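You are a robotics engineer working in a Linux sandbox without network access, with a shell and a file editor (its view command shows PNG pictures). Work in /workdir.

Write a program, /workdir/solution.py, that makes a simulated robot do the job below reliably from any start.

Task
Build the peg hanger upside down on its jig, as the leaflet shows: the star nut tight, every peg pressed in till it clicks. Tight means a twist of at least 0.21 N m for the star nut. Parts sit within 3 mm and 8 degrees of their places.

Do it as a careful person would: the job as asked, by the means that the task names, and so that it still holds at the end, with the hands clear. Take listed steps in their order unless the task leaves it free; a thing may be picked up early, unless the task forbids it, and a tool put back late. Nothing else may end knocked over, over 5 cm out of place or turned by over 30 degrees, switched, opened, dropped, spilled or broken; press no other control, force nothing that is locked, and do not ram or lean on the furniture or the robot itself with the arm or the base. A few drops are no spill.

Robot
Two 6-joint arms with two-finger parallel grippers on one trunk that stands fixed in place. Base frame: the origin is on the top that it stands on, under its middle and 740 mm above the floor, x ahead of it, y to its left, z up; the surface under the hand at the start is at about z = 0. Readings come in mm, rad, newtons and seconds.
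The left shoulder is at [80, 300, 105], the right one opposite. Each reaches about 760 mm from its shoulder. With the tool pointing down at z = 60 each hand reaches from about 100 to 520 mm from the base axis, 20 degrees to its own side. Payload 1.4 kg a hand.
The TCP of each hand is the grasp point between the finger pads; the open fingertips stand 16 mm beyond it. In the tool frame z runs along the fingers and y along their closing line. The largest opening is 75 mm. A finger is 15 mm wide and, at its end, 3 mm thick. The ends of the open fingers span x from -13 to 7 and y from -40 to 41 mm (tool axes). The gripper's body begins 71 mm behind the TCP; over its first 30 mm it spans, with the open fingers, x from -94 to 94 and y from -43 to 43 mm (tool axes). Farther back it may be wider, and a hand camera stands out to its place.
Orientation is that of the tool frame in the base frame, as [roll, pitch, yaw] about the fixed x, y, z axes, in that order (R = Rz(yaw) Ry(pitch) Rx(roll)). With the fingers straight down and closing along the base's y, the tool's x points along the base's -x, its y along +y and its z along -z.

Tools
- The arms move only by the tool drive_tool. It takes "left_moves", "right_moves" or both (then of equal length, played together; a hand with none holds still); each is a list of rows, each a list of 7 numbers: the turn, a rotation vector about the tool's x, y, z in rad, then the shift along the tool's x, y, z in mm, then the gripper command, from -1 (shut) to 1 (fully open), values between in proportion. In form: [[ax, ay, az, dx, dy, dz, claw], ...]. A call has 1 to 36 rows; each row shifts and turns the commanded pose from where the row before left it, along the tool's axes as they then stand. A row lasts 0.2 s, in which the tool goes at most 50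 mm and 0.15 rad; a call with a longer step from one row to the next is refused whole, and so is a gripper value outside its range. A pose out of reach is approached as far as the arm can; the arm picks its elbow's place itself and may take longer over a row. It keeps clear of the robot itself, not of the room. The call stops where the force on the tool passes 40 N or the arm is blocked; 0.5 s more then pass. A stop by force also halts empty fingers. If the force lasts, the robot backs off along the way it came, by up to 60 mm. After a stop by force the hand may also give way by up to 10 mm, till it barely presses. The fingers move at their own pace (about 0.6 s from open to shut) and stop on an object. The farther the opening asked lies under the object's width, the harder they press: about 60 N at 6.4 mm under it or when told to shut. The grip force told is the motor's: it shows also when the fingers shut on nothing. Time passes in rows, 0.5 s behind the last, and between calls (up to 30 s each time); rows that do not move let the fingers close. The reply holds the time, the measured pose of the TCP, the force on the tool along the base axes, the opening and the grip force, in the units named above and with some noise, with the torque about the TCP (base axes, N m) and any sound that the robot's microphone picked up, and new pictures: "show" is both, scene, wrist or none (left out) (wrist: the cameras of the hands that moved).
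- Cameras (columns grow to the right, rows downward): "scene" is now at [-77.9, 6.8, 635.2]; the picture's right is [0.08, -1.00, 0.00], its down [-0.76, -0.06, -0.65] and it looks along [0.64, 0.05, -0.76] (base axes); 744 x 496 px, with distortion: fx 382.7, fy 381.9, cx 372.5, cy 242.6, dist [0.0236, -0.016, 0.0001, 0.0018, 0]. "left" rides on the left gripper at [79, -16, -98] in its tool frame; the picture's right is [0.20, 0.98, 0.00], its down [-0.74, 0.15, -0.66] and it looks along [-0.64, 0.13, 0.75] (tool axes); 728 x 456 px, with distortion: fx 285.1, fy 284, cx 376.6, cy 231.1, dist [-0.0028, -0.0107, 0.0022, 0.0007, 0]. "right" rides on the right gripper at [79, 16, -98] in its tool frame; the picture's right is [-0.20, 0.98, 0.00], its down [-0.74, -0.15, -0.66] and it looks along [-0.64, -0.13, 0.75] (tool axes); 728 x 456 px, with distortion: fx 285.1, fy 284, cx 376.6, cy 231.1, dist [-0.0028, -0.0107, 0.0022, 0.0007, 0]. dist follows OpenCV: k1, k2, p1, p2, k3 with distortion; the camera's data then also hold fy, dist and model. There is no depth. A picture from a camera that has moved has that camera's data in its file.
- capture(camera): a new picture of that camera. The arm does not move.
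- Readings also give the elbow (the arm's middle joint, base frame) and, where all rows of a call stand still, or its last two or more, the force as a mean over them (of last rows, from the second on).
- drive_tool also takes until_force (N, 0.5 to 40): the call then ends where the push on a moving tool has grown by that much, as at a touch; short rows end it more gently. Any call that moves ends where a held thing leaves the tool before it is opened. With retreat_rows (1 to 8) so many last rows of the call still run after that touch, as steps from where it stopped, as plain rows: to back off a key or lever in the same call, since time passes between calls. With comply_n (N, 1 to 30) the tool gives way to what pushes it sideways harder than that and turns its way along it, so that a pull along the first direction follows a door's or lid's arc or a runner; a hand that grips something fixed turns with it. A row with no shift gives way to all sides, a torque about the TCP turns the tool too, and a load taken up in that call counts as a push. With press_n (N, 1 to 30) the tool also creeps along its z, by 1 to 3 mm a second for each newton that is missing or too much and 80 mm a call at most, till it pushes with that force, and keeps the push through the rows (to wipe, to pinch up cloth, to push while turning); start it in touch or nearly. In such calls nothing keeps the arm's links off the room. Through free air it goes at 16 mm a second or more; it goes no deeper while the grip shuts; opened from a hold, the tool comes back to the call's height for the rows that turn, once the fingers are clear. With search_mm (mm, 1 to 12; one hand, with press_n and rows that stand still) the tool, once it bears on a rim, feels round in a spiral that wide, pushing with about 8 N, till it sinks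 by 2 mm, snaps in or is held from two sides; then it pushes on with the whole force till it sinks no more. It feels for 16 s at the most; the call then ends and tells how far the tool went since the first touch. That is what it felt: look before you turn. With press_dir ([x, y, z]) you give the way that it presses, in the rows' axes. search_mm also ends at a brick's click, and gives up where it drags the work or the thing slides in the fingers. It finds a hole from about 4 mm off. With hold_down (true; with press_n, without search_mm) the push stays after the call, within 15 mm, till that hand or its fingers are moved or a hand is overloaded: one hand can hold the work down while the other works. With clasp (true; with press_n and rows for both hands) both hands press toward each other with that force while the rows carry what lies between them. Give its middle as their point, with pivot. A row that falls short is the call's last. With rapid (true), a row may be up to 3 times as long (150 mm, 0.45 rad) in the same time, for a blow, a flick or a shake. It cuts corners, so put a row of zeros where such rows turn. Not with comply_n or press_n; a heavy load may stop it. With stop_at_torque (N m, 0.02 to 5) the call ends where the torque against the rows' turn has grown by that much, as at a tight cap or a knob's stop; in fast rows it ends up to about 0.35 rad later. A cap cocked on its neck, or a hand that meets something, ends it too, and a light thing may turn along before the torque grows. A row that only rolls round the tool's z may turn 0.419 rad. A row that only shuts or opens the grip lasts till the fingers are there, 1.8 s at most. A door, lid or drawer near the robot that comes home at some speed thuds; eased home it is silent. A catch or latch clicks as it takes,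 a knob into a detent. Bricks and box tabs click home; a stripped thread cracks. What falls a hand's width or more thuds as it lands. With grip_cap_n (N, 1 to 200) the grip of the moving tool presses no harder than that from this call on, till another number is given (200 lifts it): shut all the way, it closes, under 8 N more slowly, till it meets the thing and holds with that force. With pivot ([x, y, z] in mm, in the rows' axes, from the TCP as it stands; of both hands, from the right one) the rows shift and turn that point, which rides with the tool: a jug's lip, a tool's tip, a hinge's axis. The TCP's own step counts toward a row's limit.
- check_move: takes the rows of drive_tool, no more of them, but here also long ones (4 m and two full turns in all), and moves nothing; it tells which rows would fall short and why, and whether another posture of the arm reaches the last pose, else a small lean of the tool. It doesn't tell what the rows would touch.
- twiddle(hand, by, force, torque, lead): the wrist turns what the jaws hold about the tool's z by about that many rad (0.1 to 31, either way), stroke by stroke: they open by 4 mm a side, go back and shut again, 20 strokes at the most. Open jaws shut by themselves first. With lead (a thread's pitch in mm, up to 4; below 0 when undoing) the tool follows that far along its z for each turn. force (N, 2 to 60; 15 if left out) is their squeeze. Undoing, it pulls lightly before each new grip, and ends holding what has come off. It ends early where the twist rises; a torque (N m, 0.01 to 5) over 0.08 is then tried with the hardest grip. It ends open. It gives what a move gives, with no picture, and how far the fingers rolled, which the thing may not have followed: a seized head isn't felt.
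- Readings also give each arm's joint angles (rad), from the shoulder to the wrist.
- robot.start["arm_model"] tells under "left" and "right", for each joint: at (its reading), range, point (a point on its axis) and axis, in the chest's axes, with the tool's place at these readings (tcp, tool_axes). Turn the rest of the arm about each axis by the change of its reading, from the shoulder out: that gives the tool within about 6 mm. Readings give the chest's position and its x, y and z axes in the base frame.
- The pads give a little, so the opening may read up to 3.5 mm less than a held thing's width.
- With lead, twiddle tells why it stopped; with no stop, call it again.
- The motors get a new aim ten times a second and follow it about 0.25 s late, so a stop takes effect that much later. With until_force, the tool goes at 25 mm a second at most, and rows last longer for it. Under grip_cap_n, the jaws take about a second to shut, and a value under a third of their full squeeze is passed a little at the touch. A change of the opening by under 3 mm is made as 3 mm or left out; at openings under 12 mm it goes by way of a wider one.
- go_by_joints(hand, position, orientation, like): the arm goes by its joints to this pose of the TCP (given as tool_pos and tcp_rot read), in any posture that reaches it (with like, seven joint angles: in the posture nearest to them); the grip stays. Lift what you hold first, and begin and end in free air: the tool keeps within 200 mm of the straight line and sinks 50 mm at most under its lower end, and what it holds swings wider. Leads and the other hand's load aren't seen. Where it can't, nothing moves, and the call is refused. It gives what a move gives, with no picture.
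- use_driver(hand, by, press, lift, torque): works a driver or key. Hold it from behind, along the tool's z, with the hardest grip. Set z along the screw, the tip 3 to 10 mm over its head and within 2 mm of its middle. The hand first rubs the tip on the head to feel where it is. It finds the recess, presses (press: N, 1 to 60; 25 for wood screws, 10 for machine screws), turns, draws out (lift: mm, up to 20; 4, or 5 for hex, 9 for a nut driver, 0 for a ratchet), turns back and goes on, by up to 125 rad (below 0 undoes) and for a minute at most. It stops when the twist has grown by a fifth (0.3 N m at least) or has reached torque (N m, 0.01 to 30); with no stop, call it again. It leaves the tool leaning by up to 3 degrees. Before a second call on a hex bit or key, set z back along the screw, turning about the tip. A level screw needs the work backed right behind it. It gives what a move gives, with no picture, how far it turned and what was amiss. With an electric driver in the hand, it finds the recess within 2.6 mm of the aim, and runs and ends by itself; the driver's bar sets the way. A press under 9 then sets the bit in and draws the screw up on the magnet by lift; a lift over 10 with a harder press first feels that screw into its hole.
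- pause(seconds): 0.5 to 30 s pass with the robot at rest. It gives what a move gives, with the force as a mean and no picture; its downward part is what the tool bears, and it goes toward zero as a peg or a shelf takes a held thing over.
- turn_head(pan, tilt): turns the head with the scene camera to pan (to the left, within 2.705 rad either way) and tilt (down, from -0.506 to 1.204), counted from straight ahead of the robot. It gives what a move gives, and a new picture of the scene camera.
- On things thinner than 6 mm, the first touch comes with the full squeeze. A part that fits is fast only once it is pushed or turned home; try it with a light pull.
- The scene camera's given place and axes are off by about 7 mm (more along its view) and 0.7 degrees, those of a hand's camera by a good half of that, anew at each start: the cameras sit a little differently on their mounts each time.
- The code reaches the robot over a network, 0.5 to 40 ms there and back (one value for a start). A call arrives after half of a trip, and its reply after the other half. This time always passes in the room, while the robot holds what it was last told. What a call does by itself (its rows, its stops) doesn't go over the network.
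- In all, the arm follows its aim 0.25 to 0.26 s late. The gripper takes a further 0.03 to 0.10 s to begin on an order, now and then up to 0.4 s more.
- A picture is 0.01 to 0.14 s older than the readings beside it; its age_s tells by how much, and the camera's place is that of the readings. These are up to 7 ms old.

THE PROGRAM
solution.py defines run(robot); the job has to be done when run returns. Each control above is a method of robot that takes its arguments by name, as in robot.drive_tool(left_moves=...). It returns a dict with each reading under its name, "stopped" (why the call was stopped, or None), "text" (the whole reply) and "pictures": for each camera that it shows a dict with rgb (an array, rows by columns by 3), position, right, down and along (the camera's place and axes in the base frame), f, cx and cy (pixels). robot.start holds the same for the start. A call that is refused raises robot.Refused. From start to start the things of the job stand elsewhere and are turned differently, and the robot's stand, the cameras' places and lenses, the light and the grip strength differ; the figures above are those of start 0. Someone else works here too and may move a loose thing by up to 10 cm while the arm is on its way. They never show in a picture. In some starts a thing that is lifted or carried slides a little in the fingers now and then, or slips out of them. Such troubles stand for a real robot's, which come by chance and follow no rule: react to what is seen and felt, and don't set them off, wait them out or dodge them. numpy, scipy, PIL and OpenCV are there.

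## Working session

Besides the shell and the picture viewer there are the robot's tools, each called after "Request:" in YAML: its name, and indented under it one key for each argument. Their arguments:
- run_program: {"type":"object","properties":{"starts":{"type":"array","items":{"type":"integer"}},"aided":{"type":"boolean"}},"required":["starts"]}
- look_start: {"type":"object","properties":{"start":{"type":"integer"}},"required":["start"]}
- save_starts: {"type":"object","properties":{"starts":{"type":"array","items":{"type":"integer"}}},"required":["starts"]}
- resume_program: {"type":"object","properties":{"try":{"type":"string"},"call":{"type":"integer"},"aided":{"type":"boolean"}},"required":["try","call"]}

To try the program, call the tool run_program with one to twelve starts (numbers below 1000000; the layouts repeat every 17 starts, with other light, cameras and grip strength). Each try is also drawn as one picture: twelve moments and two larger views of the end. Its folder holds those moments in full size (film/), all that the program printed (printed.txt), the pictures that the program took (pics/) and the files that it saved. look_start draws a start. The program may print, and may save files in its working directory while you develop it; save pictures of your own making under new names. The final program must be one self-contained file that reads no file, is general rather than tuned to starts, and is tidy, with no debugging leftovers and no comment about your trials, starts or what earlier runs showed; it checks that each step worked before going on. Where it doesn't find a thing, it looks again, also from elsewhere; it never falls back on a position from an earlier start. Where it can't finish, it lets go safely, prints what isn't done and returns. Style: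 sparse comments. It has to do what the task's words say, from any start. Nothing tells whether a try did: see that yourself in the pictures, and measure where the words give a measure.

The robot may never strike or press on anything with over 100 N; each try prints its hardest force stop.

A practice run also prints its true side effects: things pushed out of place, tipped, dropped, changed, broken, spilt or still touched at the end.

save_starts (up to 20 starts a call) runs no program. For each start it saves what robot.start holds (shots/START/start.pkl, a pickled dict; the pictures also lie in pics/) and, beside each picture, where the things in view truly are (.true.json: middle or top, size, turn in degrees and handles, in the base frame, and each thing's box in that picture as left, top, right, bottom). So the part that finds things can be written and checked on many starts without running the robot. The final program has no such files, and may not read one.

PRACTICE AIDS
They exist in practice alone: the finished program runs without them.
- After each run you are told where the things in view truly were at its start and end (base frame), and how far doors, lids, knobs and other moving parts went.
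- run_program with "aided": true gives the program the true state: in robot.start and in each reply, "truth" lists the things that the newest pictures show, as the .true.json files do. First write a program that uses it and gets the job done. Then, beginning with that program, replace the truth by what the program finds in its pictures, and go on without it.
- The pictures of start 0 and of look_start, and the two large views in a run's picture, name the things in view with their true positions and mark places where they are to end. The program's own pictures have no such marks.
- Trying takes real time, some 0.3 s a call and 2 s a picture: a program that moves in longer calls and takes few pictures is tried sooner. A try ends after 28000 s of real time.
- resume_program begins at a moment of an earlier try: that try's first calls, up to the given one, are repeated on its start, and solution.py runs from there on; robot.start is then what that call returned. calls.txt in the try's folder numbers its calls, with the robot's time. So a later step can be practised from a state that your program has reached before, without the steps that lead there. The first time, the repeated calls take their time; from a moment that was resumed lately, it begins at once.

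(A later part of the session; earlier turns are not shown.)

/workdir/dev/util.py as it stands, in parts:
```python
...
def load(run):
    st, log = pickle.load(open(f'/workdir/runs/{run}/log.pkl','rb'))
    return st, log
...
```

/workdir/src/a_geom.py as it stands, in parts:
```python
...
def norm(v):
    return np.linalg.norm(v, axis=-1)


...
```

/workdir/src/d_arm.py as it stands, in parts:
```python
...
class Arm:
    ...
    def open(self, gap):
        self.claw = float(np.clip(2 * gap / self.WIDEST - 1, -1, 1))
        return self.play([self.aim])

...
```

```bash
cd /workdir && cat src/d_arm.py; cat dev/trace.py; cat dev/full.py
```

```text
# ---------------------------------------------------------------- keeping clear

FINGER_BALLS = np.array([(x, y, z, r) for z, xs, y, r in (
    (12.5, (-8, -2.5, 3), 1.5, 3), (5, (-12, -5, 2), 2, 3.5), (-3, (-18, -9, 1), 3, 4), (-13, (-27, -18, -9, 0), 4, 5),
    (-25, (-36, -19, -2), 7, 7), (-38, (-46, -25, -4), 10, 9), (-55, (-62, -35, -7), 13, 12),
    (-70, (-80, -44, -10), 12, 15)) for x in xs], float)
PALM_BALLS = np.array([(x, y, -90, 22) for x in (-68, -20) for y in (-28, 0, 28)]
                      + [(-44, 0, -120, 36), (-44, 0, -160, 36), (-85, 0, -105, 25)], float)
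CAMERA_BALL = np.array([87., -17.5, -108])


def moved_balls(T, balls):
    return np.c_[apply(T, balls[:, :3]), balls[:, 3]]


def hand_balls(hand, gap):
    """Balls that cover the gripper and its camera, in the tool's axes; the fingers come first."""
    finger = FINGER_BALLS + [0, gap / 2, 0, 0]
    camera, root = CAMERA_BALL * [1, SIDE[hand], 1], np.array([-44., 0, -135])
    stalk = [(*(camera + k * (root - camera)), 8) for k in (.18, .3, .42, .54, .66)]
    return np.vstack([finger, finger * [1, -1, 1, 1], PALM_BALLS, [(*camera, 19)], stalk])


def arm_balls(hand, q, on_tool):
    points, axes, T = chain(hand, q)
    links = [(*(points[4] + 75 * axes[4] + k * (points[3] - points[4])), 48) for k in (-.3, .3)]
    links += [(*(points[i] + k * (points[i - 1] - points[i])), 44) for i, count in ((4, 2), (3, 5))
              for k in np.arange(count) / count]
    return np.vstack([moved_balls(T, on_tool), links])


def upper_arm_balls(hand, q):
    points = chain(hand, q)[0]
    return np.array([(*(points[1] + k * (points[2] - points[1])), 52) for k in np.linspace(-.25, 1, 8)])


def fold_gap(hand, q, gap):
    """How far the hand is from where the robot stops it short of the arm's own foot, shoulder and upper arm."""
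    points, axes, T = chain(hand, q)
    side = np.array([(-3, gap / 2 - 3, -2, 14), (0, gap / 2 + 17, -54, 10), (-41, gap / 2 - 15, -61, 42),
                     (-83, 32, -72, 15), (-3, 35, -70, 10)])
    balls = moved_balls(T, np.vstack([side, side * [1, -1, 1, 1], (85, -18 * SIDE[hand], -112, 15)]))
    along, ahead = unit(points[2] - points[1]), np.cross(axes[1], UP)
    body = [BASE[hand] + (0, y, 42) for y in (-69, 69)] + [points[1] - 6 * ahead - 5 * UP]
    body += [points[1] + s * along + x * np.cross(axes[1], along) for x, s in ((4, 35), (-13, 68), (0, 120), (0, 170))]
    return np.min(norm(balls[:, None, :3] - body) - balls[:, 3:] - [43, 43, 52, 42, 51, 46, 46])


def stretch_gap(q):
    """How much farther the wrist could get from the shoulder."""
    return (UPPER + FORE) * (np.cos((Q_LOW[2] + FORE_ANGLE) / 2) - np.cos((q[2] + FORE_ANGLE) / 2))


class Obstacles:
    """Tells how far balls are from each of a list of things, and (last) from the table and the robot."""

    def __init__(self, things, balls=()):
        groups = [[(thing.T @ T, size) for T, size in thing.shape.blocks] for thing in things]
        groups.append([(pose((0, 0, -500)), (5000, 5000, 500, 0)), (pose((-30, 0, 350)), (70, 70, 350, 70))]
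                      + [(pose(base + 70 * UP), (58, 58, 70, 58)) for base in BASE.values()]
                      + [(pose(ball[:3]), (ball[3],) * 4) for ball in balls])
        self.starts = np.cumsum([0] + [len(group) for group in groups[:-1]])
        self.frames = np.array([inv(T)[:3] for group in groups for T, _ in group])
        self.sizes = np.array([size for group in groups for _, size in group], float)

    def gaps(self, balls):
        X = np.abs(self.frames[:, :, :3] @ balls[:, :3].T + self.frames[:, :, 3:])
        half_x, half_y, half_z, corner = self.sizes.T[:, :, None]
        dx, dy, dz = X[:, 0] - half_x + corner, X[:, 1] - half_y + corner, X[:, 2] - half_z
        level = np.hypot(np.maximum(dx, 0), np.maximum(dy, 0)) + np.minimum(np.maximum(dx, dy), 0) - corner
        gap = np.hypot(np.maximum(level, 0), np.maximum(dz, 0)) + np.minimum(np.maximum(level, dz), 0)
        return np.minimum.reduceat((gap - balls[:, 3]).min(1), self.starts)


# ---------------------------------------------------------------- calibration

class Calibration:
    """A Kalman filter for what lies between the readings and the real arms. For each arm: the joints' offsets, their sag,
    their play (which changes as the arm moves) and the camera's seat; and a level shift of all that is on the table."""
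    PLAY = np.array([2, 2.5, 2.5, 3, 3, 3]) * 1e-3
    SPREAD = np.r_[np.array([.8, .9, .9, 3, 2, 2]) * DEG, 0, 1.5e-5, 2e-5, 4e-5, 4e-5, 4e-5, PLAY, 4, 4, 7, [.5 * DEG] * 3]
    FIRST = {'left': 0, 'right': 24}

    def __init__(self):
        self.x = np.zeros(51)
        self.P = np.diag(np.r_[self.SPREAD, self.SPREAD, 9, 9, 1.2 * DEG] ** 2)
        self.last = {}

    def slopes(self, hand, q):
        levers = jacobian(hand, q, apply(forward(hand, q), [-35, 0, -100]))[2] + [0, 250, 220, 40, 0, 0]
        return np.hstack([np.eye(6), np.diag(levers), np.eye(6)])

    def joint_errors(self, hand, q):
        k = self.FIRST[hand]
        return self.slopes(hand, q) @ self.x[k:k + 18]

    def seat(self, hand):
        k = self.FIRST[hand]
        return self.x[k + 18:k + 24]

    def moved_to(self, hand, q):
        keep = np.exp(-norm(q - self.last.get(hand, q)) / 0.6 - 0.03)
        self.last[hand] = q
        play = self.FIRST[hand] + np.arange(12, 18)
        self.x[play] *= keep
        self.P[play] *= keep
        self.P[:, play] *= keep
        self.P[play, play] += (1 - keep ** 2) * self.PLAY ** 2

    def seat_slopes(self, hand):
        J = np.zeros((6, 51))
        J[:, self.FIRST[hand] + 18:self.FIRST[hand] + 24] = np.eye(6)
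        return J

    def camera_slopes(self, hand, q, camera, centre):
        """How the state moves the camera, in its own axes, against the things on the table."""
        J, own = self.seat_slopes(hand), np.kron(np.eye(2), camera[:3, :3].T)
        k = self.FIRST[hand]
        J[:, k:k + 18] = own @ jacobian(hand, q, camera[:3, 3]) @ self.slopes(hand, q)
        J[:, 48:] = -own @ np.array([np.eye(6)[0], np.eye(6)[1], np.r_[np.cross(UP, camera[:3, 3] - centre), UP]]).T
        return J

    def spread(self, J):
        return J @ self.P @ J.T + np.diag([.15] * 3 + [.03 * DEG] * 3) ** 2

    def learn(self, J, change, cov):
        """Takes in a fit that began with the spread of J, moved the camera by change and left it cov.
        Returns the level shift (x, y, yaw) that is due for the things on the table."""
        before = self.spread(J)
        gain = self.P @ J.T @ np.linalg.inv(before)
        self.x += gain @ change
        self.P -= gain @ (before - cov) @ gain.T
        shift, self.x[48:] = self.x[48:].copy(), 0
        return shift


# ---------------------------------------------------------------- moving an arm

class Trouble(Exception):
    """A step did not go as planned."""


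def read_pose(reply, hand):
    return pose(reply[hand + '_tool_pos'], Rotation.from_euler('xyz', reply[hand + '_tcp_rot']).as_matrix())


def fell_short(reply):
    return bool(reply['stopped']) or 'out of reach' in reply['text']


class Arm:
    """Moves one arm. Joint angles and poses are the true ones, as far as the calibration knows them."""
    WIDEST, MOST_LEAD = 75., np.array([4, 4, 5, .03, .03, .03])

    def __init__(self, link, calibration, hand):
        self.link, self.calibration, self.hand = link, calibration, hand
        self.aim = self.wanted = self.reading
        self.claw = 2 * min(self.gap / self.WIDEST, 1) - 1
        self.camera_seat = inv(read_pose(link.reply, hand)) @ View(link.reply['pictures'][hand]).T
        self.held = self.hold = None
        self.cut_short = False

    @property
    def reading(self):
        return inverse(self.hand, read_pose(self.link.reply, self.hand))

    @property
    def q(self):
        return self.reading + self.calibration.joint_errors(self.hand, self.reading)

    @property
    def T(self):
        return self.pose_at(self.reading)

    def pose_at(self, reading):
        return forward(self.hand, reading + self.calibration.joint_errors(self.hand, reading))

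    @property
    def gap(self):
        return self.link.reply[self.hand + '_finger_gap']

    @property
    def mount(self):
        return nudged(self.camera_seat, self.calibration.seat(self.hand))

    def as_read(self, q):
        return q - self.calibration.joint_errors(self.hand, q - self.calibration.joint_errors(self.hand, q))

    def room(self, q, gap=None):
        """About how far these joint angles are from a limit, from full stretch, or from folding the arm into itself."""
        k = Calibration.FIRST[self.hand]
        q = q - self.calibration.x[k:k + 6]
        room = joint_room(q)
        return room if room < 0 else min(room, stretch_gap(q) / 100, fold_gap(self.hand, q, gap or self.gap) / 150)

    def holds_at(self, T):
        """Notes where the held part lies in the tool's axes. The pads lie flat on two faces of a peg."""
        turn = wrap(np.arctan2(T[1, 1], T[1, 0]), np.pi / 2) if self.held.kind in PEG_HEIGHT else 0
        self.hold = T @ upright(0, 0, 0, turn)

    def on_tool(self, gap=None):
        balls = hand_balls(self.hand, self.gap if gap is None else gap)
        return balls if self.held is None else np.vstack([balls, moved_balls(self.hold, self.held.shape.balls)])

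    def balls(self):
        return np.vstack([arm_balls(self.hand, self.q, self.on_tool()), upper_arm_balls(self.hand, self.q)])

    def fingers(self):
        return [Body(FINGERS[side], inv(self.mount) @ pose((0, side * self.gap / 2, 0)), held=True) for side in FINGERS]

    def play(self, aims, **options):
        """Commands the joint readings in aims, one a row."""
        reply = self.link.reply
        for first in range(0, len(aims), 36):
            poses, rows = [forward(self.hand, self.aim)], []
            for q in aims[first:first + 36]:
                step = offset(poses[-1], forward(self.hand, q))
                step[:3] = step[:3].round(1)  # the robot takes shifts in tenths of a mm
                poses.append(nudged(poses[-1], step))
                rows.append([*np.roll(step, 3).tolist(), self.claw])
            reply = self.link.call('drive_tool', **{self.hand + '_moves': rows}, **options)
            short = re.search(r'out of reach\D*(\d+)', reply['text'])
            self.aim = self.wanted = self.reading if reply['stopped'] else inverse(self.hand, poses[int(short[1]) if short else -1])
            if fell_short(reply):
                self.cut_short = True
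                break
        if self.held and ('left the tool' in reply['text'] or self.gap < 5):
            part, self.held = self.held, None
            part.T, part.state, part.fell = self.T @ self.hold, 'lost', True
            raise Trouble(f'the {name_of(part.kind)} slipped out of the {self.hand} hand')
        return reply

    def rows_to(self, path, step):
        """Rows of at most step mm along a path of joint readings."""
        aims, last = [], self.aim
        for q in path:
            between = [forward(self.hand, last + k * (q - last)) for k in np.linspace(0, 1, 7)]
            moves = np.array([offset(A, B) for A, B in zip(between, between[1:])])
            count = int(6 * max(norm(moves[:, :3]).max() / step, norm(moves[:, 3:]).max() / min(.13, step / 120))) + 1
            aims += [last + (q - last) * (k + 1) / count for k in range(count)]
            last = q
        return aims

    def follow(self, path, step=35., **options):
        if any(q is None or joint_room(self.as_read(q)) < 0.003 for q in path):
            raise Trouble(f'out of the {self.hand} arm\'s reach')
        reply = self.play(self.rows_to(map(self.as_read, path), step), **options)
        if fell_short(reply):
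            raise Trouble(f'the {self.hand} arm was stopped on its way')
        return reply

    def straight(self, goal):
        start = self.T
        count = int(norm(goal[:3, 3] - start[:3, 3]) / 12) + 1
        return [inverse(self.hand, pose(start[:3, 3] + (goal - start)[:3, 3] * k, blend(start, goal, k)[:3, :3]))
                for k in np.arange(1, count + 1) / count]

    def slide(self, goal, step=12., **options):
        return self.follow(self.straight(goal), step, **options)

    def track(self, goal, gain=.6, upward=1.):
        """A small step to a goal. The command leads by more, the more the steps before fell short."""
        wanted, aimed, now = (forward(self.hand, q) for q in (self.wanted, self.aim, self.reading))
        lead = apart(wanted, aimed) + gain * apart(now, wanted) * [1, 1, upward, 1, 1, 1]
        lead = np.clip(lead, -self.MOST_LEAD, self.MOST_LEAD)
        reply = self.follow([inverse(self.hand, pose(goal[:3, 3] + lead[:3], rotmat(lead[3:]) @ goal[:3, :3]))], 8)
        self.wanted = self.as_read(inverse(self.hand, goal))
        return reply

    def settle(self, goal, tolerance, point=(0, 0, 0), tries=6):
        """Steps till the point (tool axes) lies within tolerance of its goal; half of a miss in height counts."""
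        for _ in range(tries):
            if norm((apply(self.T, point) - apply(goal, point)) * [1, 1, .5]) < tolerance:
                return True
            self.track(goal, .8)
        return False

    def open(self, gap):
        self.claw = float(np.clip(2 * gap / self.WIDEST - 1, -1, 1))
        return self.play([self.aim])

    def shut(self, force=200):
        self.claw = -1.
        return self.play([self.aim] * 2, grip_cap_n=force)

    def sync(self):
        """After a stop the robot's command is not known exactly; this sets it to where the hand is."""
        reading, reply = self.reading, self.link.reply
        self.link.call('go_by_joints', hand=self.hand, position=reply[self.hand + '_tool_pos'], orientation=reply[self.hand + '_tcp_rot'])
        self.aim, self.wanted, self.cut_short = reading, reading, False

    def lifted(self, q, z, inward=0.):
        """Joint angles with the TCP raised to z and drawn in; it leans and moves outward as far as that takes."""
        T, least = forward(self.hand, q), min(0.05, self.room(q) - 1e-6)
        out, rise = unit((T[:3, 3] - BASE[self.hand]) * [1, 1, 0]), max(z - T[2, 3], 0)
        for slope, pitch in itertools.product((0, .3, .6), np.arange(0, 70, 2) * DEG):
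            point = T[:3, 3] + UP * rise + out * (slope * rise - inward)
            higher = inverse(self.hand, pose(point, rotmat(np.cross(out, UP) * pitch) @ T[:3, :3]))
            if self.room(higher) > least:
                return higher
        return None


class Link:
    """The robot, and its newest readings."""

    def __init__(self, robot):
        self.robot, self.reply = robot, robot.start

    def call(self, tool, **arguments):
        try:
            reply = getattr(self.robot, tool)(**arguments)
        except self.robot.Refused as refusal:
            raise Trouble(f'{tool} was refused: {refusal}') from refusal
        if 'left_tool_pos' in reply:
            self.reply = reply
        return reply


# ======== development harness (not part of the final program) ========
import pickle, time, os, traceback
np.set_printoptions(suppress=True, linewidth=200, precision=1, floatmode='fixed')
LOG = open('trace.txt', 'w'); LOOKS = []; CALLS = []; T0 = time.time(); NCALL = [0]
def say(*a):
    print(f'[{NCALL[0]}]', *a, file=LOG, flush=True)
def _wrap(cls, name, before=None, after=None):
    f = getattr(cls, name)
    def g(self, *a, **k):
        if before: before(self, *a, **k)
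        r = f(self, *a, **k)
        if after: after(self, r, *a, **k)
        return r
    setattr(cls, name, g)
_call = Link.call
def _traced(self, tool, **kw):
    r = _call(self, tool, **kw); NCALL[0] += 1
    CALLS.append((tool, kw, {k: v for k, v in r.items() if k != 'pictures'}))
    r.pop('truth', None)
    extra = [l for l in r['text'].split('\n') if l and not re.match(r'(left|right)_|t:|chest|head|(left|right) joints', l)]
    if (extra and tool not in ('capture', 'turn_head')) or r['stopped']: say('   ', tool, r['stopped'], extra)
    return r
Link.call = _traced
def _after_look(self, r, arm, *a, **k):
    view, bodies = r
    say(f'look#{len(LOOKS)}', arm.hand[0], 'cam', offset(view.expected, view.T) * [1, 1, 1, 57, 57, 57],
        ' '.join(f"{t.kind[:2]}{'*' if b.held else ''}:{b.support:.2f}/{b.seen:.0f}" for t, b in bodies.items() if b.seen > 8))
    if arm.held in bodies:
        b = bodies[arm.held]; M = arm.mount
        A, B = M @ b.expected, M @ b.T
        say('      hold moved (tool axes)', B[:3, 3] - A[:3, 3], rotvec(B[:3, :3] @ A[:3, :3].T) * 57, 'part at', (inv(self.hub) @ arm.T @ arm.hold)[:3, 3], rotvec((inv(self.hub) @ arm.T @ arm.hold)[:3, :3]) * 57.3)
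    LOOKS.append(dict(n=NCALL[0], hand=arm.hand, rgb=view.rgb.astype(np.uint8), K=view.K, dist=view.dist, T=view.T, expected=view.expected, spread=view.spread, hidden=np.packbits(view.hidden),
        bodies=[(t.kind, t.state, b.T, b.expected, b.slack, b.held, b.support, b.seen) for t, b in bodies.items()], mount=arm.mount, gap=arm.gap, hub=self.hub))
_wrap(Bench, 'look', after=_after_look)
def _after_settle(self, r, goal, tol, point=(0, 0, 0), *a, **k):
    say('   settle', r, 'miss', apply(self.T, point) - apply(goal, point), 'lag', (self.aim - self.reading) * 1000)
_wrap(Arm, 'settle', after=_after_settle)
def _after_track(self, r, goal, *a, **k):
    say('      track miss', apart(goal, self.T) * [1, 1, 1, 57, 57, 57], 'lead', apart(forward(self.hand, self.wanted), forward(self.hand, self.aim))[:3], 'F', np.array(r[self.hand + '_force']))
_wrap(Arm, 'track', after=_after_track)
_wrap(Arm, 'shut', after=lambda s, r, *a, **k: say('   . shut', s.gap, r[s.hand + '_grasp_force']))
def _cal(s, r, arm):
    k = Calibration.FIRST[arm.hand]; x = s.calibration.x
    say('calibrated', arm.hand, x[k:k + 6] * 57.3, x[k + 18:k + 24] * [1, 1, 1, 57, 57, 57], 'hub', s.hub[:2, 3], round(yaw_of(s.hub) * 57.3, 1))
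_wrap(Bench, 'calibrate', after=_cal)
def _where(t): return f'{t.kind}{t.T[:3, 3].round().astype(int).tolist()}{yaw_of(t.T) * 57.3:.0f}' + (f'/tilt{tilt_of(t.T) * 57.3:.0f}' if tilt_of(t.T) > .05 else '')
_wrap(Bench, 'survey', after=lambda s, r: say('survey', *[_where(t) + '?' * (t.state == 'lost') for t in s.things]))
_wrap(Job, 'pick', before=lambda s, arm, part, g: say('PICK', arm.hand, _where(part), 'lean', round(g.lean * 57.3), 'w', g.width, 'at', g.T[:3, 3], 'heading', round(yaw_of(pose(R=g.T[:3, :3] @ FLIP)) * 57.3), f'real {time.time() - T0:.0f}'))
for _n in ('seek', 'make_way', 'drag', 'straighten'):
    _wrap(Job, _n, before=lambda s, part, *a, _n=_n: say(_n.upper(), _where(part), 'fell' * bool(part.fell)), after=lambda s, r, part, *a, _n=_n: say(_n, 'ends', r, _where(part)))
_wrap(Job, 'inspect', after=lambda s, r, part: say('   . inspect', r, _where(part)))
_wrap(Job, 'follow_stand', after=lambda s, r, v: say('follow_stand', r, _where(s.all('stand')[0])))
_wrap(Job, 'put_down', before=lambda s, arm, T: say('PUT DOWN', T[:3, 3], round(yaw_of(T) * 57.3), round(tilt_of(T) * 57.3)))
_wrap(Job, 'feel_in', after=lambda s, r, arm, T: say('   feel_in left', round(r, 1)))
_wrap(Spanner, 'stroke', after=lambda s, r, push: say('   . stroke', r, 'h', round(s.height, 1), 'twist', s.twist(s.job.link.reply), 'push', push))
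_wrap(Spanner, '__init__', after=lambda s, r, job: say('SPANNER', s.arm.hand, round(s.lean * 57.3), round(s.first * 57.3), round(s.last * 57.3), 'h', round(s.height, 1)))
_wrap(Spanner, 'screw', after=lambda s, r, h: assembly(s.job, f'screwed {r} {s.height:.1f}'))
_wrap(Job, 'square', before=lambda s, arm: assembly(s, f'to square {s.askew() * 57.3:.2f}'), after=lambda s, r, arm: assembly(s, f'squared {s.askew() * 57.3:.2f}'))
_wrap(Job, 'look_over', after=lambda s, r: assembly(s, f'looked over {s.askew() * 57.3:.2f}'))
_init = Trouble.__init__
def _trouble(self, *a): say('TROUBLE', *a); _init(self, *a)
Trouble.__init__ = _trouble
def _pack(job, v):
    if isinstance(v, Thing): return {'$thing': job.things.index(v)}
    if isinstance(v, Arm): return {'$arm': job.arms.index(v)}
    if isinstance(v, (list, tuple)): return type(v)(_pack(job, x) for x in v)
    return v
def _unpack(job, v):
    if isinstance(v, dict) and '$thing' in v: return job.things[v['$thing']]
    if isinstance(v, dict) and '$arm' in v: return job.arms[v['$arm']]
    if isinstance(v, (list, tuple)): return type(v)(_unpack(job, x) for x in v)
    return v
def checkpoint(job, name):
    P = lambda o, *but: {k: _pack(job, v) for k, v in vars(o).items() if k not in but}
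    state = dict(things=[P(t, 'shape') for t in job.things], cal=vars(job.calibration), arms=[P(a, 'link', 'calibration') for a in job.arms], n=NCALL[0],
        rest=P(job, 'things', 'arms', 'link', 'calibration'), reply={k: v for k, v in job.link.reply.items() if k != 'pictures'})
    pickle.dump(state, open(f'cp_{NCALL[0]:04d}_{name}.pkl', 'wb'))
def restore(robot, path, pause=True):
    state = pickle.load(open('/workdir/runs/' + path, 'rb'))
    class Fake: start = {**state['reply'], 'pictures': pickle.load(open('/workdir/shots/0/start.pkl', 'rb'))['pictures']}
    job = Job(Fake); job.link.robot = robot
    job.things = [Thing(d['kind'], d['T']) for d in state['things']]
    for o, d in [*zip(job.things, state['things']), *zip(job.arms, state['arms']), (job, state['rest'])]:
        vars(o).update({k: _unpack(job, v) for k, v in d.items()})
    vars(job.calibration).update(state['cal'])
    NCALL[0] = state['n']
    return job
def _before_advance(job):
    holder = any(a.held for a in job.arms)
    checkpoint(job, job.left_to_do()[0] + '_held' * holder)
_wrap(Job, 'advance', before=_before_advance)
_advance = Job.advance
def _logged(job):
    try:
        _advance(job)
    except Trouble:
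        raise
    except Exception:
        say('BUG', traceback.format_exc()); print('BUG', traceback.format_exc()[-500:]); raise SystemExit
Job.advance = _logged
def assembly(job, label=''):
    J = job.jig
    say('   ASSEMBLY', label, ' '.join(f"{t.kind[:2]}{(inv(J) @ t.T)[:3, 3] if t.kind not in PEG_HEIGHT else ''}{wrap(yaw_of(inv(J) @ t.T), np.pi / 2 if t.kind != 'nut' else np.pi / 3) * 57.3:.1f}" for t in job.things if t.state == 'placed'))
_wrap(Job, 'confirm', after=lambda s, r, arm, part, seat: say('   seated', part.kind, offset(seat, part.T) * [1, 1, 1, 57, 57, 57]))
_wrap(Job, 'finish', after=lambda s, r: (assembly(s, 'end'), checkpoint(s, 'end')) if s.things else None)
def _tipoff(job, arm, T): return apply(arm.T, tip_of(arm)) - (T[:3, 3] + UP * (ENTRY[arm.held.kind] if arm.held.kind not in PEG_HEIGHT else 0))
_wrap(Job, 'dab', after=lambda s, r, arm, T: say('   . dab off', _tipoff(s, arm, T).round(2).tolist(), 'F', np.array(s.link.reply[arm.hand + '_force'])))
_wrap(Job, 'touch_beside', after=lambda s, r, arm, place, aside: say('   . rim off', _tipoff(s, arm, place()).round(2).tolist()))
_wrap(Job, 'press', after=lambda s, r, arm, T, most: say('   PRESS', r, 'height', round(s.height(arm, T), 1)))
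def run(robot):
    try:
        experiment(robot)
    except Exception:
        say(traceback.format_exc()); print(traceback.format_exc()[-1200:])
    finally:
        pickle.dump(LOOKS, open('looks.pkl', 'wb')); pickle.dump(CALLS, open('calls.pkl', 'wb')); say(f'real {time.time() - T0:.0f}')
def whole(job):
    try:
        job.build()
    finally:
        job.finish()
def experiment(robot):
    whole(Job(robot))
```

```bash
cd /workdir && grep -n "STEM_RADIUS\|self.holes" src/*.py | cut -c1-200; cat src/f_eyes.py
```

```text
src/b_shapes.py:106:STEM_RADIUS = {'yellow': 2.95, 'red': 2.2, 'green': 3.7}
src/b_shapes.py:145:        s.hole(STEM_RADIUS[colour] + .45, SOCKET_TOP, (x, 0), weight=2)
src/b_shapes.py:174:    s, height, half, r = Shape(colour, 1.2), PEG_HEIGHT[colour], PEG_WIDTH[colour] / 2, STEM_RADIUS[colour]
src/f_eyes.py:55:        self.things, self.holes, self.ground, self.busy = [], [], [], None
src/f_eyes.py:210:                self.holes = [(STEM_RADIUS[kinds[i]], STAND_HOLES[j]) for i, j in pairs]
src/g_job.py:227:            beside = shifted(place(), unit(np.cross(sight, UP)) * (STEM_RADIUS[arm.held.kind] + aside))
src/g_job.py:279:        holes = [stand @ pose(hole) for radius, hole in self.holes if radius >= STEM_RADIUS.get(part.kind, np.inf)]
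src/g_job.py:306:                self.holes = [(radius, hole) for radius, hole in self.holes if norm(hole - within[:3, 3]) > 12]


# ---------------------------------------------------------------- keeping track of the table

def slack_of(T, shift, height, tilt, turn):
    """The covariance, in its own axes, of a pose that may be off by so much sideways, upward, in tilt and in yaw."""
    R = np.kron(np.eye(2), T[:3, :3].T)
    return R @ np.diag([shift, shift, height, tilt, tilt, turn]) ** 2 @ R.T


def body_of(thing):
    if thing.state == 'fixed':
        return Body(thing.shape, thing.resting)
    if thing.state == 'placed':
        slacks = dict(hub=(.7, .05, .001, .02), bar=(.7, .2, .002, .02), disc=(.7, .3, .005, .01), nut=(.7, .5, .01, .15))
        slack = slacks.get(thing.kind, (.6, .5, .02, .05))
    else:
        slack = (6, 3, .1, .15) if thing.fell else (5, .2, .02, .2) if thing.kind in PEG_HEIGHT else (6, .15, .002, .15)
    return Body(thing.shape, thing.resting, slack_of(thing.resting, *slack))


def turned_round(thing):
    """The other poses that look much like the thing's from afar."""
    if thing.kind == 'bar' or 1 < tilt_of(thing.T) < 2:
        return [pose(thing.middle * [2, 2, 0], rz(np.pi)) @ thing.T]
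    turns = dict(nut=(20, 40), disc=(), stand=()).get(thing.kind, (90,))
    return [thing.T @ upright(0, 0, 0, turn * DEG) for turn in turns]


def refitted(view, thing, poses, blockers):
    """The thing's body as fitted from each of some rough poses, the best first."""
    like, results = copy.copy(thing), []
    for like.T in poses:
        trials = [body_of(like)]
        if thing.state == 'loose' and thing.kind != 'stand':
            trials.append(body_of(like))
            centre_on_colour(view, trials[1])
        if thing.state == 'loose' and thing.kind == 'bar':
            trials += [Body(thing.shape, trials[0].T @ upright(x, 0), trials[0].slack) for x in (-12, 12)]
        for body in trials:
            fit(view, [body], (14, 8, 4, 3), blockers, steady=True)
        results.append(max(trials, key=lambda body: body.support))
    return sorted(results, key=lambda body: -body.support)


PEG_CORE = np.array([(0, 0, 5), (4, 4, 15), (-4, 4, 15), (4, -4, 15), (-4, -4, 15), (0, 0, 30), (0, 0, 43)])


class Bench:
    """The arms, the things on the table, and the looking that keeps both known."""

    def __init__(self, robot):
        self.link, self.calibration = Link(robot), Calibration()
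        self.arms = [Arm(self.link, self.calibration, hand) for hand in HANDS]
        self.things, self.holes, self.ground, self.busy = [], [], [], None

    def all(self, kind, state=None):
        return [t for t in self.things if t.kind == kind and state in (None, t.state)]

    def standing(self, *but):
        return [t for t in self.things if t.state not in ('held', 'lost') and t not in but]

    def other(self, arm):
        return self.arms[1 - self.arms.index(arm)]

    def obstacles(self, arm, *but):
        return Obstacles(self.standing(*but), self.other(arm).balls())

    @property
    def hub(self):
        return self.all('hub')[0].T

    @property
    def jig(self):
        return self.all('jig')[0].T

    def on_table(self, point, margin=5.):
        """Whether a point lies among the places where things have stood."""
        return np.max(ConvexHull(self.ground).equations @ [point[0], point[1], 1]) < margin

    def go(self, arm, q):
        if q is None:
            raise Trouble('out of reach')
        if arm.cut_short:
            arm.sync()
        arm.follow(*route(arm, q, self.obstacles(arm)))

    def park(self, arm, outward=25):
        for turn in (0, 20, -20, 40):
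            heading = SIDE[arm.hand] * (outward + turn) * DEG
            q = inverse(arm.hand, pose(BASE[arm.hand] + rz(heading) @ [240, 0, 250], pointing(heading, 30 * DEG)))
            if Obstacles(self.standing()).gaps(arm_balls(arm.hand, q, arm.on_tool())).min() > 20:
                break
        if np.abs(q - arm.q).max() > 0.15:
            self.go(arm, q)

    def take_turn(self, arm):
        self.park(self.other(arm))

    # -------- the head's camera

    def scene_view(self, picture):
        view = View(picture)
        view.expect(view.T, np.diag([10, 10, 14, .015, .015, .015]) ** 2)
        for arm in self.arms:
            view.hide_balls(arm.balls())
        return view

    def scene_views(self):
        for pan, tilt in ((0, .87), (.5, .87), (-.5, .87), (0, 1.15), (1., .95), (-1., .95)):
            yield self.scene_view(self.link.call('turn_head', pan=pan, tilt=tilt)['pictures']['scene'])

    def hub_in(self, view, near, within, yaws):
        """The pose of the hub, as the view's camera is thought to stand, and the better pose of the camera."""
        given, best = view.T, (0, None, None)
        plates = search(view, view.colour('teal'), SHAPES['disc'], pose(UP * (PLATE_Z - 8)), near, within, 3, [0.])
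        for T, yaw in itertools.product(plates, yaws):
            hub = upright(*T[:2, 3], 0, yaw)
            bodies = [Body(SHAPES[kind], hub) for kind in ('hub', 'jig')]
            up, middle = given[2, :3], apply(inv(given), hub[:3, 3])
            level = np.array([np.r_[6 * given[0, :3], 0, 0, 0], np.r_[6 * given[1, :3], 0, 0, 0], .12 * np.r_[np.cross(middle, up), up]])
            trial = copy.copy(view)
            trial.expect(given, level.T @ level + view.spread)
            score = fit(trial, bodies, (8, 4, 3) if middle[2] > 450 else (20, 12, 6, 3))
            if score > best[0] and bodies[0].found(30) and bodies[1].support > .4:
                best = score, hub, trial.T
        return best[1:]

    def find_jig(self):
        for view in itertools.chain([self.scene_view(self.link.reply['pictures']['scene'])], self.scene_views()):
            hub, camera = self.hub_in(view, np.array([330, 0]), 420, np.arange(0, 90, 10) * DEG)
            if hub is not None:
                seen = view.T @ inv(camera) @ hub
                seen = upright(*apply(seen, UP * PLATE_Z)[:2], 0, yaw_of(seen))
                self.things = [Thing('hub', seen, 'fixed'), Thing('jig', seen, 'fixed')]
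                view.T = seen @ inv(hub) @ camera
                return self.find_leaflet(view)
        raise Trouble('the hub and its jig are not to be seen')

    def find_leaflet(self, view):
        inside = [(0, y, z) for y in np.linspace(-195, 195, 7) for z in np.linspace(15, 282, 5)]
        outside = [(0, y, z) for y in np.linspace(-200, 200, 7) for z in (-20, 317)]
        outside += [(0, y, z) for y in (-230, 230) for z in np.linspace(10, 290, 6)]
        grid = np.array(list(itertools.product(np.arange(-48, 401., 16), np.arange(-400, 401., 16), [0])))
        places, yaws = grid[norm(grid) > 140] + self.hub[:3, 3], np.arange(-85, 86, 5) * DEG
        scores = pattern_scores(view, view.colour('white'), apply(SHEET, inside), apply(SHEET, outside), places, yaws)
        for T, _ in best_places(scores, places, yaws, 50, 1, .25):
            body = Body(SHAPES['leaflet'], T, slack_of(T, 10, .3, .002, .05))
            fit(view, [body], blockers=[Body(SHAPES['jig'], self.hub)], steady=True)
            self.things = [t for t in self.things if t.kind != 'leaflet'] + [Thing('leaflet', body.T, 'fixed')]

    def overviews(self, parkings):
        """The head's views, lined up with what is known, with the arms parked at each of some headings."""
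        for outward in parkings:
            for arm in self.arms:
                self.park(arm, outward)
            for view in self.scene_views():
                known = [t for t in self.standing() if t.state == 'placed' or t.checked or t.kind in ('hub', 'jig')]
                fit(view, [Body(t.shape, t.T) for t in known], (12, 6, 3))
                yield view

    def spot(self, view, kind, count, near, within, rests=(np.eye(4),)):
        """Up to count parts of a kind that the view shows and that are not known yet."""
        shape, found, obstacles = SHAPES[kind], [], Obstacles(self.standing())
        known = [Body(t.shape, t.T) for t in self.standing()]
        taken = view.covered_by([b for b in known if b.shape.colour == shape.colour and b.shape is not SHAPES['leaflet']], 1)
        image = np.maximum(view.colour(shape.colour) * ~taken, UNSEEN * view.covered_by(known))
        for rest in rests:
            yaws = np.arange(0, 360 if kind == 'bar' or abs(rest[2, 2]) < .9 else 1, 5) * DEG
            for T in search(view, image, shape, rest, near, within, count + 4, yaws):
                guess = Thing(kind, T)
                under = np.r_[guess.middle[:2], apply(T, shape.corners)[:, 2].min() - 3, 0]
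                poses = [T] + turned_round(guess) if obstacles.gaps(under[None]).min() < 4 else []
                if kind == 'bar' and tilt_of(rest) > 1:
                    poses = [shifted(T, np.cross(UP, T[:3, 0]) * aside) for T in poses for aside in (0, -6, 6)]
                for T in poses:
                    body = Body(shape, T, slack_of(T, 6, .15, .002, .15))
                    if kind != 'bar':
                        centre_on_colour(view, body)
                    fit(view, [body], (8, 4, 3), known, steady=True)
                    if body.found(10) and (kind != 'bar' or body.support > .6 and body.seen > 30):
                        found.append(body)
        kept = []
        for body in sorted(found, key=lambda b: (.35 - b.support) * b.seen if kind == 'bar' else -b.support * b.seen ** .3):
            thing = Thing(kind, body.T)
            thing.level = 0.
            balls = moved_balls(body.T, shape.balls[shape.balls[:, 2] > 0] * [1, 1, 1, 0])
            if len(kept) < count and Obstacles([t for t in self.standing() + kept if t.kind != 'jig']).gaps(balls).min() > -1:
                kept.append(thing)
        return kept

    def find_stand(self, view):
        """The stand and its nine pegs, from the grid of the pegs' colours."""
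        colours = np.max([view.colour(c) for c in PEG_HEIGHT], 0) * ~view.covered_by([body_of(t) for t in self.all('leaflet')], 3)
        places = coloured_places(view, colours, STAND_TOP + 25, 3., self.hub[:3, 3], 520)
        inside = np.vstack([hole + PEG_CORE - UP * (STAND_TOP + 25) for hole in STAND_HOLES])
        yaws = np.arange(0, 90, 2) * DEG
        if not len(places):
            return
        scores = pattern_scores(view, colours, inside, np.zeros((0, 3)), places, yaws)
        for T, _ in best_places(scores, places, yaws, 20, 1, .7):
            stand = Thing('stand', shifted(T, -UP * T[2, 3]))
            poses = [stand.T @ pose(hole) for hole in STAND_HOLES]
            axes = view.project(np.array([apply(P, np.outer(np.linspace(12, 44, 9), UP)) for P in poses]))
            kinds = ['yellow'] * 4 + ['red'] * 4 + ['green']
            match = np.array([sample(view.colour(kind), axes).mean(1) for kind in kinds])
            if view.shows(axes).mean() > .7:
                pairs = list(zip(*linear_sum_assignment(-match)))
                self.things += [stand] + [Thing(kinds[i], poses[j]) for i, j in pairs]
                self.holes = [(STEM_RADIUS[kinds[i]], STAND_HOLES[j]) for i, j in pairs]

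    def follow_stand(self, view):
        """Finds the stand again by the pegs that are left in it."""
        stand = self.all('stand')[0]
        pegs = [t for t in self.things if t.in_stand]
        free = ~view.covered_by([body_of(t) for t in self.things if t.kind == 'leaflet' or t.base], 3)
        places, turns = grid_round(stand.T[:3, 3], 141, 3, 0), np.arange(-48, 49, 3) * DEG
        yaws = yaw_of(stand.T) + turns
        scores = np.mean([pattern_scores(view, view.colour(peg.kind) * free, apply(inv(stand.T) @ peg.T, PEG_CORE), np.zeros((0, 3)),
                                         places, yaws) for peg in pegs], 0) - .4 * np.abs(turns)
        for T, _ in best_places(scores, places, yaws, 20, 1, .7):
            move = T @ inv(stand.T)
            for thing in pegs + [stand]:
                thing.T, thing.state, thing.checked = move @ thing.T, 'loose', False
            return True
        return False

    def survey(self):
        wanted = {kind: count for kind, count in COUNT.items() if kind not in PEG_HEIGHT}
        for number, view in enumerate(self.overviews((25, 60, -10))):
            if number == 0:
                self.find_leaflet(view)
            if not self.all('stand'):
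                self.find_stand(view)
            for kind, count in wanted.items():
                if len(self.all(kind)) < count:
                    self.things += self.spot(view, kind, count - len(self.all(kind)), self.hub[:3, 3], 600)
            if self.all('stand') and all(len(self.all(kind)) == count for kind, count in wanted.items()):
                break
        if not self.all('stand'):
            raise Trouble('the stand with the pegs is not to be seen')
        self.ground = [t.middle[:2] for t in self.things if t.kind not in ('bar', 'nut')] + [base[:2] for base in BASE.values()]
        for kind, count in wanted.items():
            likely = np.mean([t.middle for t in self.all(kind) or self.all('hub')], 0)
            self.things += [Thing(kind, upright(*likely[:2]), 'lost') for _ in range(count - len(self.all(kind)))]

    # -------- the hands' cameras

    def learn(self, J, view):
        x, y, yaw = self.calibration.learn(J, offset(view.expected, view.T), view.cov)
        if self.things:
            middle = pose(self.jig[:3, 3])
            for thing in self.things:
                thing.T = middle @ upright(x, y, 0, yaw) @ inv(middle) @ thing.T

    def fit_fingers(self, arm, view):
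        """Finds the camera's seat from the outline of the open fingers."""
        J, best = self.calibration.seat_slopes(arm.hand), (0, None)
        spread = self.calibration.spread(J)
        for guess in itertools.product(*[(0, -5, 5) if spread[0, 0] > 4 else (0,)] * 2, [0]):
            trial = copy.copy(view)
            trial.expect(arm.mount, spread)
            trial.T = nudged(trial.T, np.r_[guess, 0, 0, 0])
            bodies = [Body(FINGERS[side], pose((0, side * arm.gap / 2, 0))) for side in FINGERS]
            score = fit(trial, bodies, (14, 8, 4, 3))
            if score > best[0] and min(b.support for b in bodies) > .65:
                best = score, trial
        if best[1]:
            best[1].cov = np.linalg.inv(np.linalg.inv(spread) * .8 + np.linalg.inv(best[1].cov) * .2)
            self.learn(J, best[1])

    def hand_view(self, arm, fingers=False):
        view = View(self.link.call('capture', camera=arm.hand)['pictures'][arm.hand])
        self.calibration.moved_to(arm.hand, arm.reading)
        if fingers:
            self.fit_fingers(arm, view)
        view.slopes = self.calibration.camera_slopes(arm.hand, arm.reading, arm.T @ arm.mount, self.jig[:3, 3])
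        view.expect(arm.T @ arm.mount, self.calibration.spread(view.slopes))
        view.hidden = view.covered_by(arm.fingers(), 3)
        view.hidden[-45:] = True
        return view

    def calibrate(self, arm):
        """Looks at the hub from several sides."""
        self.take_turn(arm)
        arm.open(Arm.WIDEST)
        good = 0
        for swing, distance in ((0, 230), (45, 185), (-45, 185), (20, 270), (-20, 200), (0, 300)):
            _, q = viewpoint(arm, apply(self.hub, UP * PLATE_Z), self.obstacles(arm), distance, swing * DEG, 35)
            if q is None:
                continue
            self.go(arm, q)
            view = self.hand_view(arm, fingers=True)
            if not good:
                hub, camera = self.hub_in(view, self.hub[:3, 3], 70, yaw_of(self.hub) + np.array([0, -.06, .06]))
                if hub is None:
                    continue
                view.T = self.hub @ inv(hub) @ camera
            bodies = [Body(t.shape, t.T) for t in self.things if t.kind in ('hub', 'jig')]
            fit(view, bodies, (16, 8, 4, 3) if good else (4, 3), self.blockers(view, 'hub', 'jig'))
            if bodies[0].found() and bodies[1].found():
                self.learn(view.slopes, view)
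                good += 1
            if good == 3:
                break
        if not good:
            raise Trouble(f'the {arm.hand} hand does not see the hub')

    def in_view(self, view):
        near = []
        for thing in self.standing():
            X = apply(inv(view.T) @ thing.T, thing.shape.points[::25])
            if thing.kind != 'leaflet' and np.any((X[:, 2] > 15) & (norm(X) < 420) & view.shows(view.pixels(X))):
                near.append(thing)
        return near

    def blockers(self, view, *but):
        return [Body(t.shape, t.T) for t in self.in_view(view) if t.kind not in but]

    def held_body(self, arm, hold, slack):
        """The held part as a body; the slack is given in the tool's axes."""
        R = np.kron(np.eye(2), hold[:3, :3].T)
        R[5] *= .2 if arm.held.kind in PEG_HEIGHT else 1
        body = Body(arm.held.shape, inv(arm.mount) @ hold, R @ np.diag(slack) ** 2 @ R.T, held=True)
        x, _, z = apply(hold, body.shape.points).T
        body.weight = body.weight * np.where((z < 0) & (x < 12), .25, 1)  # in the fingers' shadow
        return body

    def look(self, arm, hold_slack=None):
        """Takes a picture with the hand and brings up to date what it shows. Returns the view and each thing's body."""
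        view = self.hand_view(arm)
        bodies = {thing: body_of(thing) for thing in self.in_view(view)}
        if arm.held:
            bodies[arm.held] = self.held_body(arm, arm.hold, hold_slack or [1, .5, 1, .015, .03, .015])
        for thing, body in bodies.items():
            if thing.state == 'loose' and not thing.checked:
                bodies[thing] = self.tell_apart(view, thing, [b for b in bodies.values() if b is not body])
        if not bodies:
            return view, bodies
        fit(view, list(bodies.values()), (9, 5, 3))
        if not any(body.found(4) for body in bodies.values()):
            for item in (view, *bodies.values()):
                item.T = item.expected
            fit(view, list(bodies.values()), (22, 11, 5, 3))
        good = [body for body in bodies.values() if body.found(4)]
        if good:
            fit(view, good, (3,), [body for body in bodies.values() if body not in good])
            self.learn(view.slopes, view)
        else:
            view.T = view.expected
        follow = arm.T @ arm.mount @ inv(view.T)
        for thing, body in bodies.items():
            if body.found() and body.held:
                arm.holds_at(arm.mount @ body.T)
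            elif body.found(25) and body.slack is not None:
                thing.T = follow @ body.T
                if thing.checked:
                    self.ground.extend(moved_balls(thing.T, thing.shape.balls)[::11, :2])
            elif body.seen > 40 and body.slack is not None and not body.held:
                bodies[thing] = self.look_harder(view, thing, [b for b in bodies.values() if b is not body])
                thing.T = follow @ bodies[thing].T if bodies[thing].found() else thing.T
        for peg in self.things:
            if peg.base:
                peg.T = peg.base[0].T @ peg.base[1]
        return view, bodies

    def look_harder(self, view, thing, blockers):
        """The body of a thing that may have been nudged or turned a little."""
        turns = (-.05, .05, 0) if thing.kind == 'bar' else (-.3, .3, 0) if thing.kind in PEG_HEIGHT else (0,)
        best = refitted(view, thing, [thing.resting @ upright(0, 0, 0, turn) for turn in turns], blockers)[0]
        best.support *= best.support > .62
        return best

    def tell_apart(self, view, thing, blockers):
        """The body of a thing in whichever of its like poses fits the view best."""
        trials = refitted(view, thing, [thing.T] + turned_round(thing), blockers)
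        lead = trials[0].support - trials[-1].support
        thing.checked = trials[0].found(60) and (thing.kind in ('disc', 'nut', 'stand') or lead > 0.03)
        return trials[0]
```

```bash
cd /workdir && for r in runs/03[0-9]_* ; do if [ -f $r/trace.txt ]; then n=$(grep -c "PUT DOWN" $r/trace.txt); if [ $n -gt 0 ]; then echo "== $r"; grep -E "PUT DOWN|feel_in left|does not go into" $r/trace.txt | grep -A2 "PUT DOWN" | grep -v '^--' | cut -c1-80 | head -8; fi; fi; done 2>/dev/null | head -90
```

```text
== runs/030_start90
[162] PUT DOWN [111.8 168.7   0.0] -90 0
[212]    feel_in left -0.2
[251]    feel_in left 0.1
== runs/030_start96
[942] PUT DOWN [ 190.2 -250.3   15.0] 96 0
[1065]    feel_in left 0.4
== runs/032_start102
[799] PUT DOWN [ 177.6 -187.1   15.0] 88 0
[933]    feel_in left 9.9
[933] TROUBLE the red peg does not go into the stand
[934] PUT DOWN [ 229.9 -188.4   15.0] 133 0
[968]    feel_in left -0.3
== runs/032_start107
[161] PUT DOWN [132.5  32.4   0.0] -90 0
[203]    feel_in left 0.1
[241]    feel_in left 0.8
== runs/032_start110
[841] PUT DOWN [ 185.0 -227.4   15.0] -149 0
[878]    feel_in left 0.7
== runs/032_start113
[862] PUT DOWN [ 303.9 -277.5   15.0] 97 0
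[985]    feel_in left 0.2
== runs/035_start118
[203] PUT DOWN [111.8 -44.9   0.0] -90 0
[248]    feel_in left 0.1
[341]    feel_in left -0.4
== runs/035_start127
[962] PUT DOWN [ 184.6 -226.9   15.0] -149 0
[1075]    feel_in left 0.0
== runs/035_start96
[859] PUT DOWN [ 300.1 -274.9   15.0] 97 0
[894]    feel_in left 0.2
== runs/037_start152
[205] PUT DOWN [111.8 -44.9   0.0] -90 0
[257]    feel_in left -0.0
[350]    feel_in left 0.1
```

```bash
cd /workdir && cat > /tmp/h.py <<'E'
import pickle,glob,numpy as np,re
for r in ['030_start96','032_start102','032_start110','032_start113','035_start127','035_start96']:
    for l in open(f'runs/{r}/trace.txt'):
        if 'PUT DOWN' in l:
            n=int(l[1:l.index(']')]); p=np.array([float(v) for v in re.findall(r'-?\d+\.\d',l)])
            cps=[c for c in sorted(glob.glob(f'runs/{r}/cp_*.pkl')) if int(c.split('cp_')[1][:4])<=n]
            s=pickle.load(open(cps[-1],'rb'))
            st=[t for t in s['things'] if t['kind']=='stand'][0]['T']
            hs=[(np.linalg.norm(st[:3,:3]@h+st[:3,3]-p),rad) for rad,h in s['rest']['holes']]
            print(r,n,p,min(hs))
E
python /tmp/h.py; sed -n 95,135p src/b_shapes.py; sed -n 168,200p src/b_shapes.py
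```

```text
030_start96 942 [ 190.2 -250.3   15. ] (np.float64(0.10480867739086946), 2.95)
032_start102 799 [ 177.6 -187.1   15. ] (np.float64(0.0963601727770629), 2.2)
032_start102 934 [ 229.9 -188.4   15. ] (np.float64(0.11077383132732872), 2.95)
032_start110 841 [ 185.  -227.4   15. ] (np.float64(0.07596799325874604), 2.2)
032_start113 862 [ 303.9 -277.5   15. ] (np.float64(0.10887496750016994), 2.95)
035_start127 962 [ 184.6 -226.9   15. ] (np.float64(0.10687469969424389), 2.2)
035_start96 859 [ 300.1 -274.9   15. ] (np.float64(0.05015275287845811), 2.95)
        centres = np.array([(c.min(0) + c.max(0)) / 2 for c in self.hulls])
        self.solids = np.array(planes), centres, np.array([norm(c - m).max() for c, m in zip(self.hulls, centres)])
        return self


JIG_Z, PLATE_Z, STUD_Z, PIN_AT, PIN_HEIGHT = 88.2, 93., 139.3, 27., 12.1
BAR_TOP, SOCKET_TOP, SOCKET_AT = 13.4, 17.6, {'yellow': 63.1, 'red': 123.2}
DISC_TOP, NUT_TOP, STEM = 17.8, 32.7, 10.
BAR_SEAT, DISC_SEAT, NUT_SEAT, PITCH = 93.8, 107.5, 125.1, 1.25
PEG_HEIGHT = {'yellow': 65.3, 'red': 48.7, 'green': 57.4}
PEG_WIDTH = {'yellow': 13.7, 'red': 11.75, 'green': 13.7}
STEM_RADIUS = {'yellow': 2.95, 'red': 2.2, 'green': 3.7}
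STAND_TOP = 15.
STAND_HOLES = np.array(list(itertools.product((-52, 0, 52), (-52, 0, 52), [STAND_TOP])))
QUARTERS = [upright(0, 0, 0, k * np.pi / 2) for k in range(4)]


def hub_shape():
    s = Shape('teal')
    s.lathe([(43.75, PLATE_Z - 4.6), (43.75, PLATE_Z)], foot=.3)
    s.lathe([(3.7, PLATE_Z), (3.7, STUD_Z - 1.2), (2.7, STUD_Z)], foot=.3)
    s.post(44, JIG_Z, PLATE_Z)
    s.post(4, PLATE_Z, STUD_Z)
    for T in QUARTERS:
        top = PLATE_Z + PIN_HEIGHT
        s.lathe([(2.8, PLATE_Z), (2.8, top - 1), (2, top)], (PIN_AT, 0), T, foot=.5)
        for y0, y1 in ((9.35, 12), (-12, -9.35)):
            s.prism(oblong(31.85, 41.05, y0, y1), PLATE_Z, PLATE_Z + 8.3, T, foot=.5)
        s.post(3, PLATE_Z, top, PIN_AT, T)
        s.block(32, 41, 12, PLATE_Z, PLATE_Z + 8.3, T=T)
    return s.done()


def jig_shape():
    s, askew = Shape('wood', 3), upright(0, 0, 0, np.pi / 4)
    outline = np.vstack([apply(askew @ T, [[130.4, -102.3, 0], [130.4, 102.3, 0]])[:, :2] for T in QUARTERS])
    s.prism(outline, JIG_Z - 14, JIG_Z, foot=.3, weight=.5)
    s.block(-131, 131, 131, 0, JIG_Z, 40, askew)
    for T in QUARTERS:
        s.prism(oblong(65.25, 159.9, -13.65, 13.65), JIG_Z, PLATE_Z - .15, T, foot=.3, weight=.5)
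        s.block(65, 160, 14, JIG_Z, PLATE_Z, T=T)
    s.post(9, 20.3, NUT_TOP)
    return s.done([(x, y, 9, 11) for x, y in ring(9, 6)] + [(0, 0, 25, 10)])


def peg_shape(colour):
    """The origin is under the flange; x stands square on the two flat faces."""
    s, height, half, r = Shape(colour, 1.2), PEG_HEIGHT[colour], PEG_WIDTH[colour] / 2, STEM_RADIUS[colour]
    side = [(y, 4.1 + k * (height - 4.1)) for y, k in ((8.8, 0), (7.5, .48), (6.2, .69), (2.35, 1))]
    other = [(-y, z) for y, z in side[::-1]]
    crotch = 4.1 + .49 * (height - 4.1)
    outline = side + [(0, height - 2.7)] + other + [(-5.4, 4.1), (-1.7, crotch), (1.7, crotch), (5.4, 4.1)]
    solid = side[:3] + [(2.4, height - 2.7), (-2.4, height - 2.7)] + other[1:]
    s.prism(np.array(outline), -half, half, pose(R=np.roll(np.eye(3), 1, 0)), np.array(solid))
    s.lathe([(7.25, 0), (7.25, 5.2)], foot=.5)
    s.lathe([(r - .7, -STEM), (r, .8 - STEM), (r, 0)], top=0, weight=2)
    s.block(-7, 7, 9, 0, .7 * height)
    s.block(-7, 7, 5, .7 * height, height)
    return s.done([(0, 0, z, 9) for z in np.linspace(7, height - 7, 5)] + [(0, 0, 3 - STEM, 3)])


def stand_shape():
    s = Shape('wood', 3)
    s.prism(rounded(-78, 78, -78, 78, 4.8, 3), 0, STAND_TOP, foot=.3, weight=.5)
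    for hole in STAND_HOLES:
        s.hole(3.3, STAND_TOP, hole[:2], weight=2)
    s.block(-78, 78, 78, 0, STAND_TOP)
    return s.done()


SHEET = pose(R=ry(25 * DEG))


def leaflet_shape():
```

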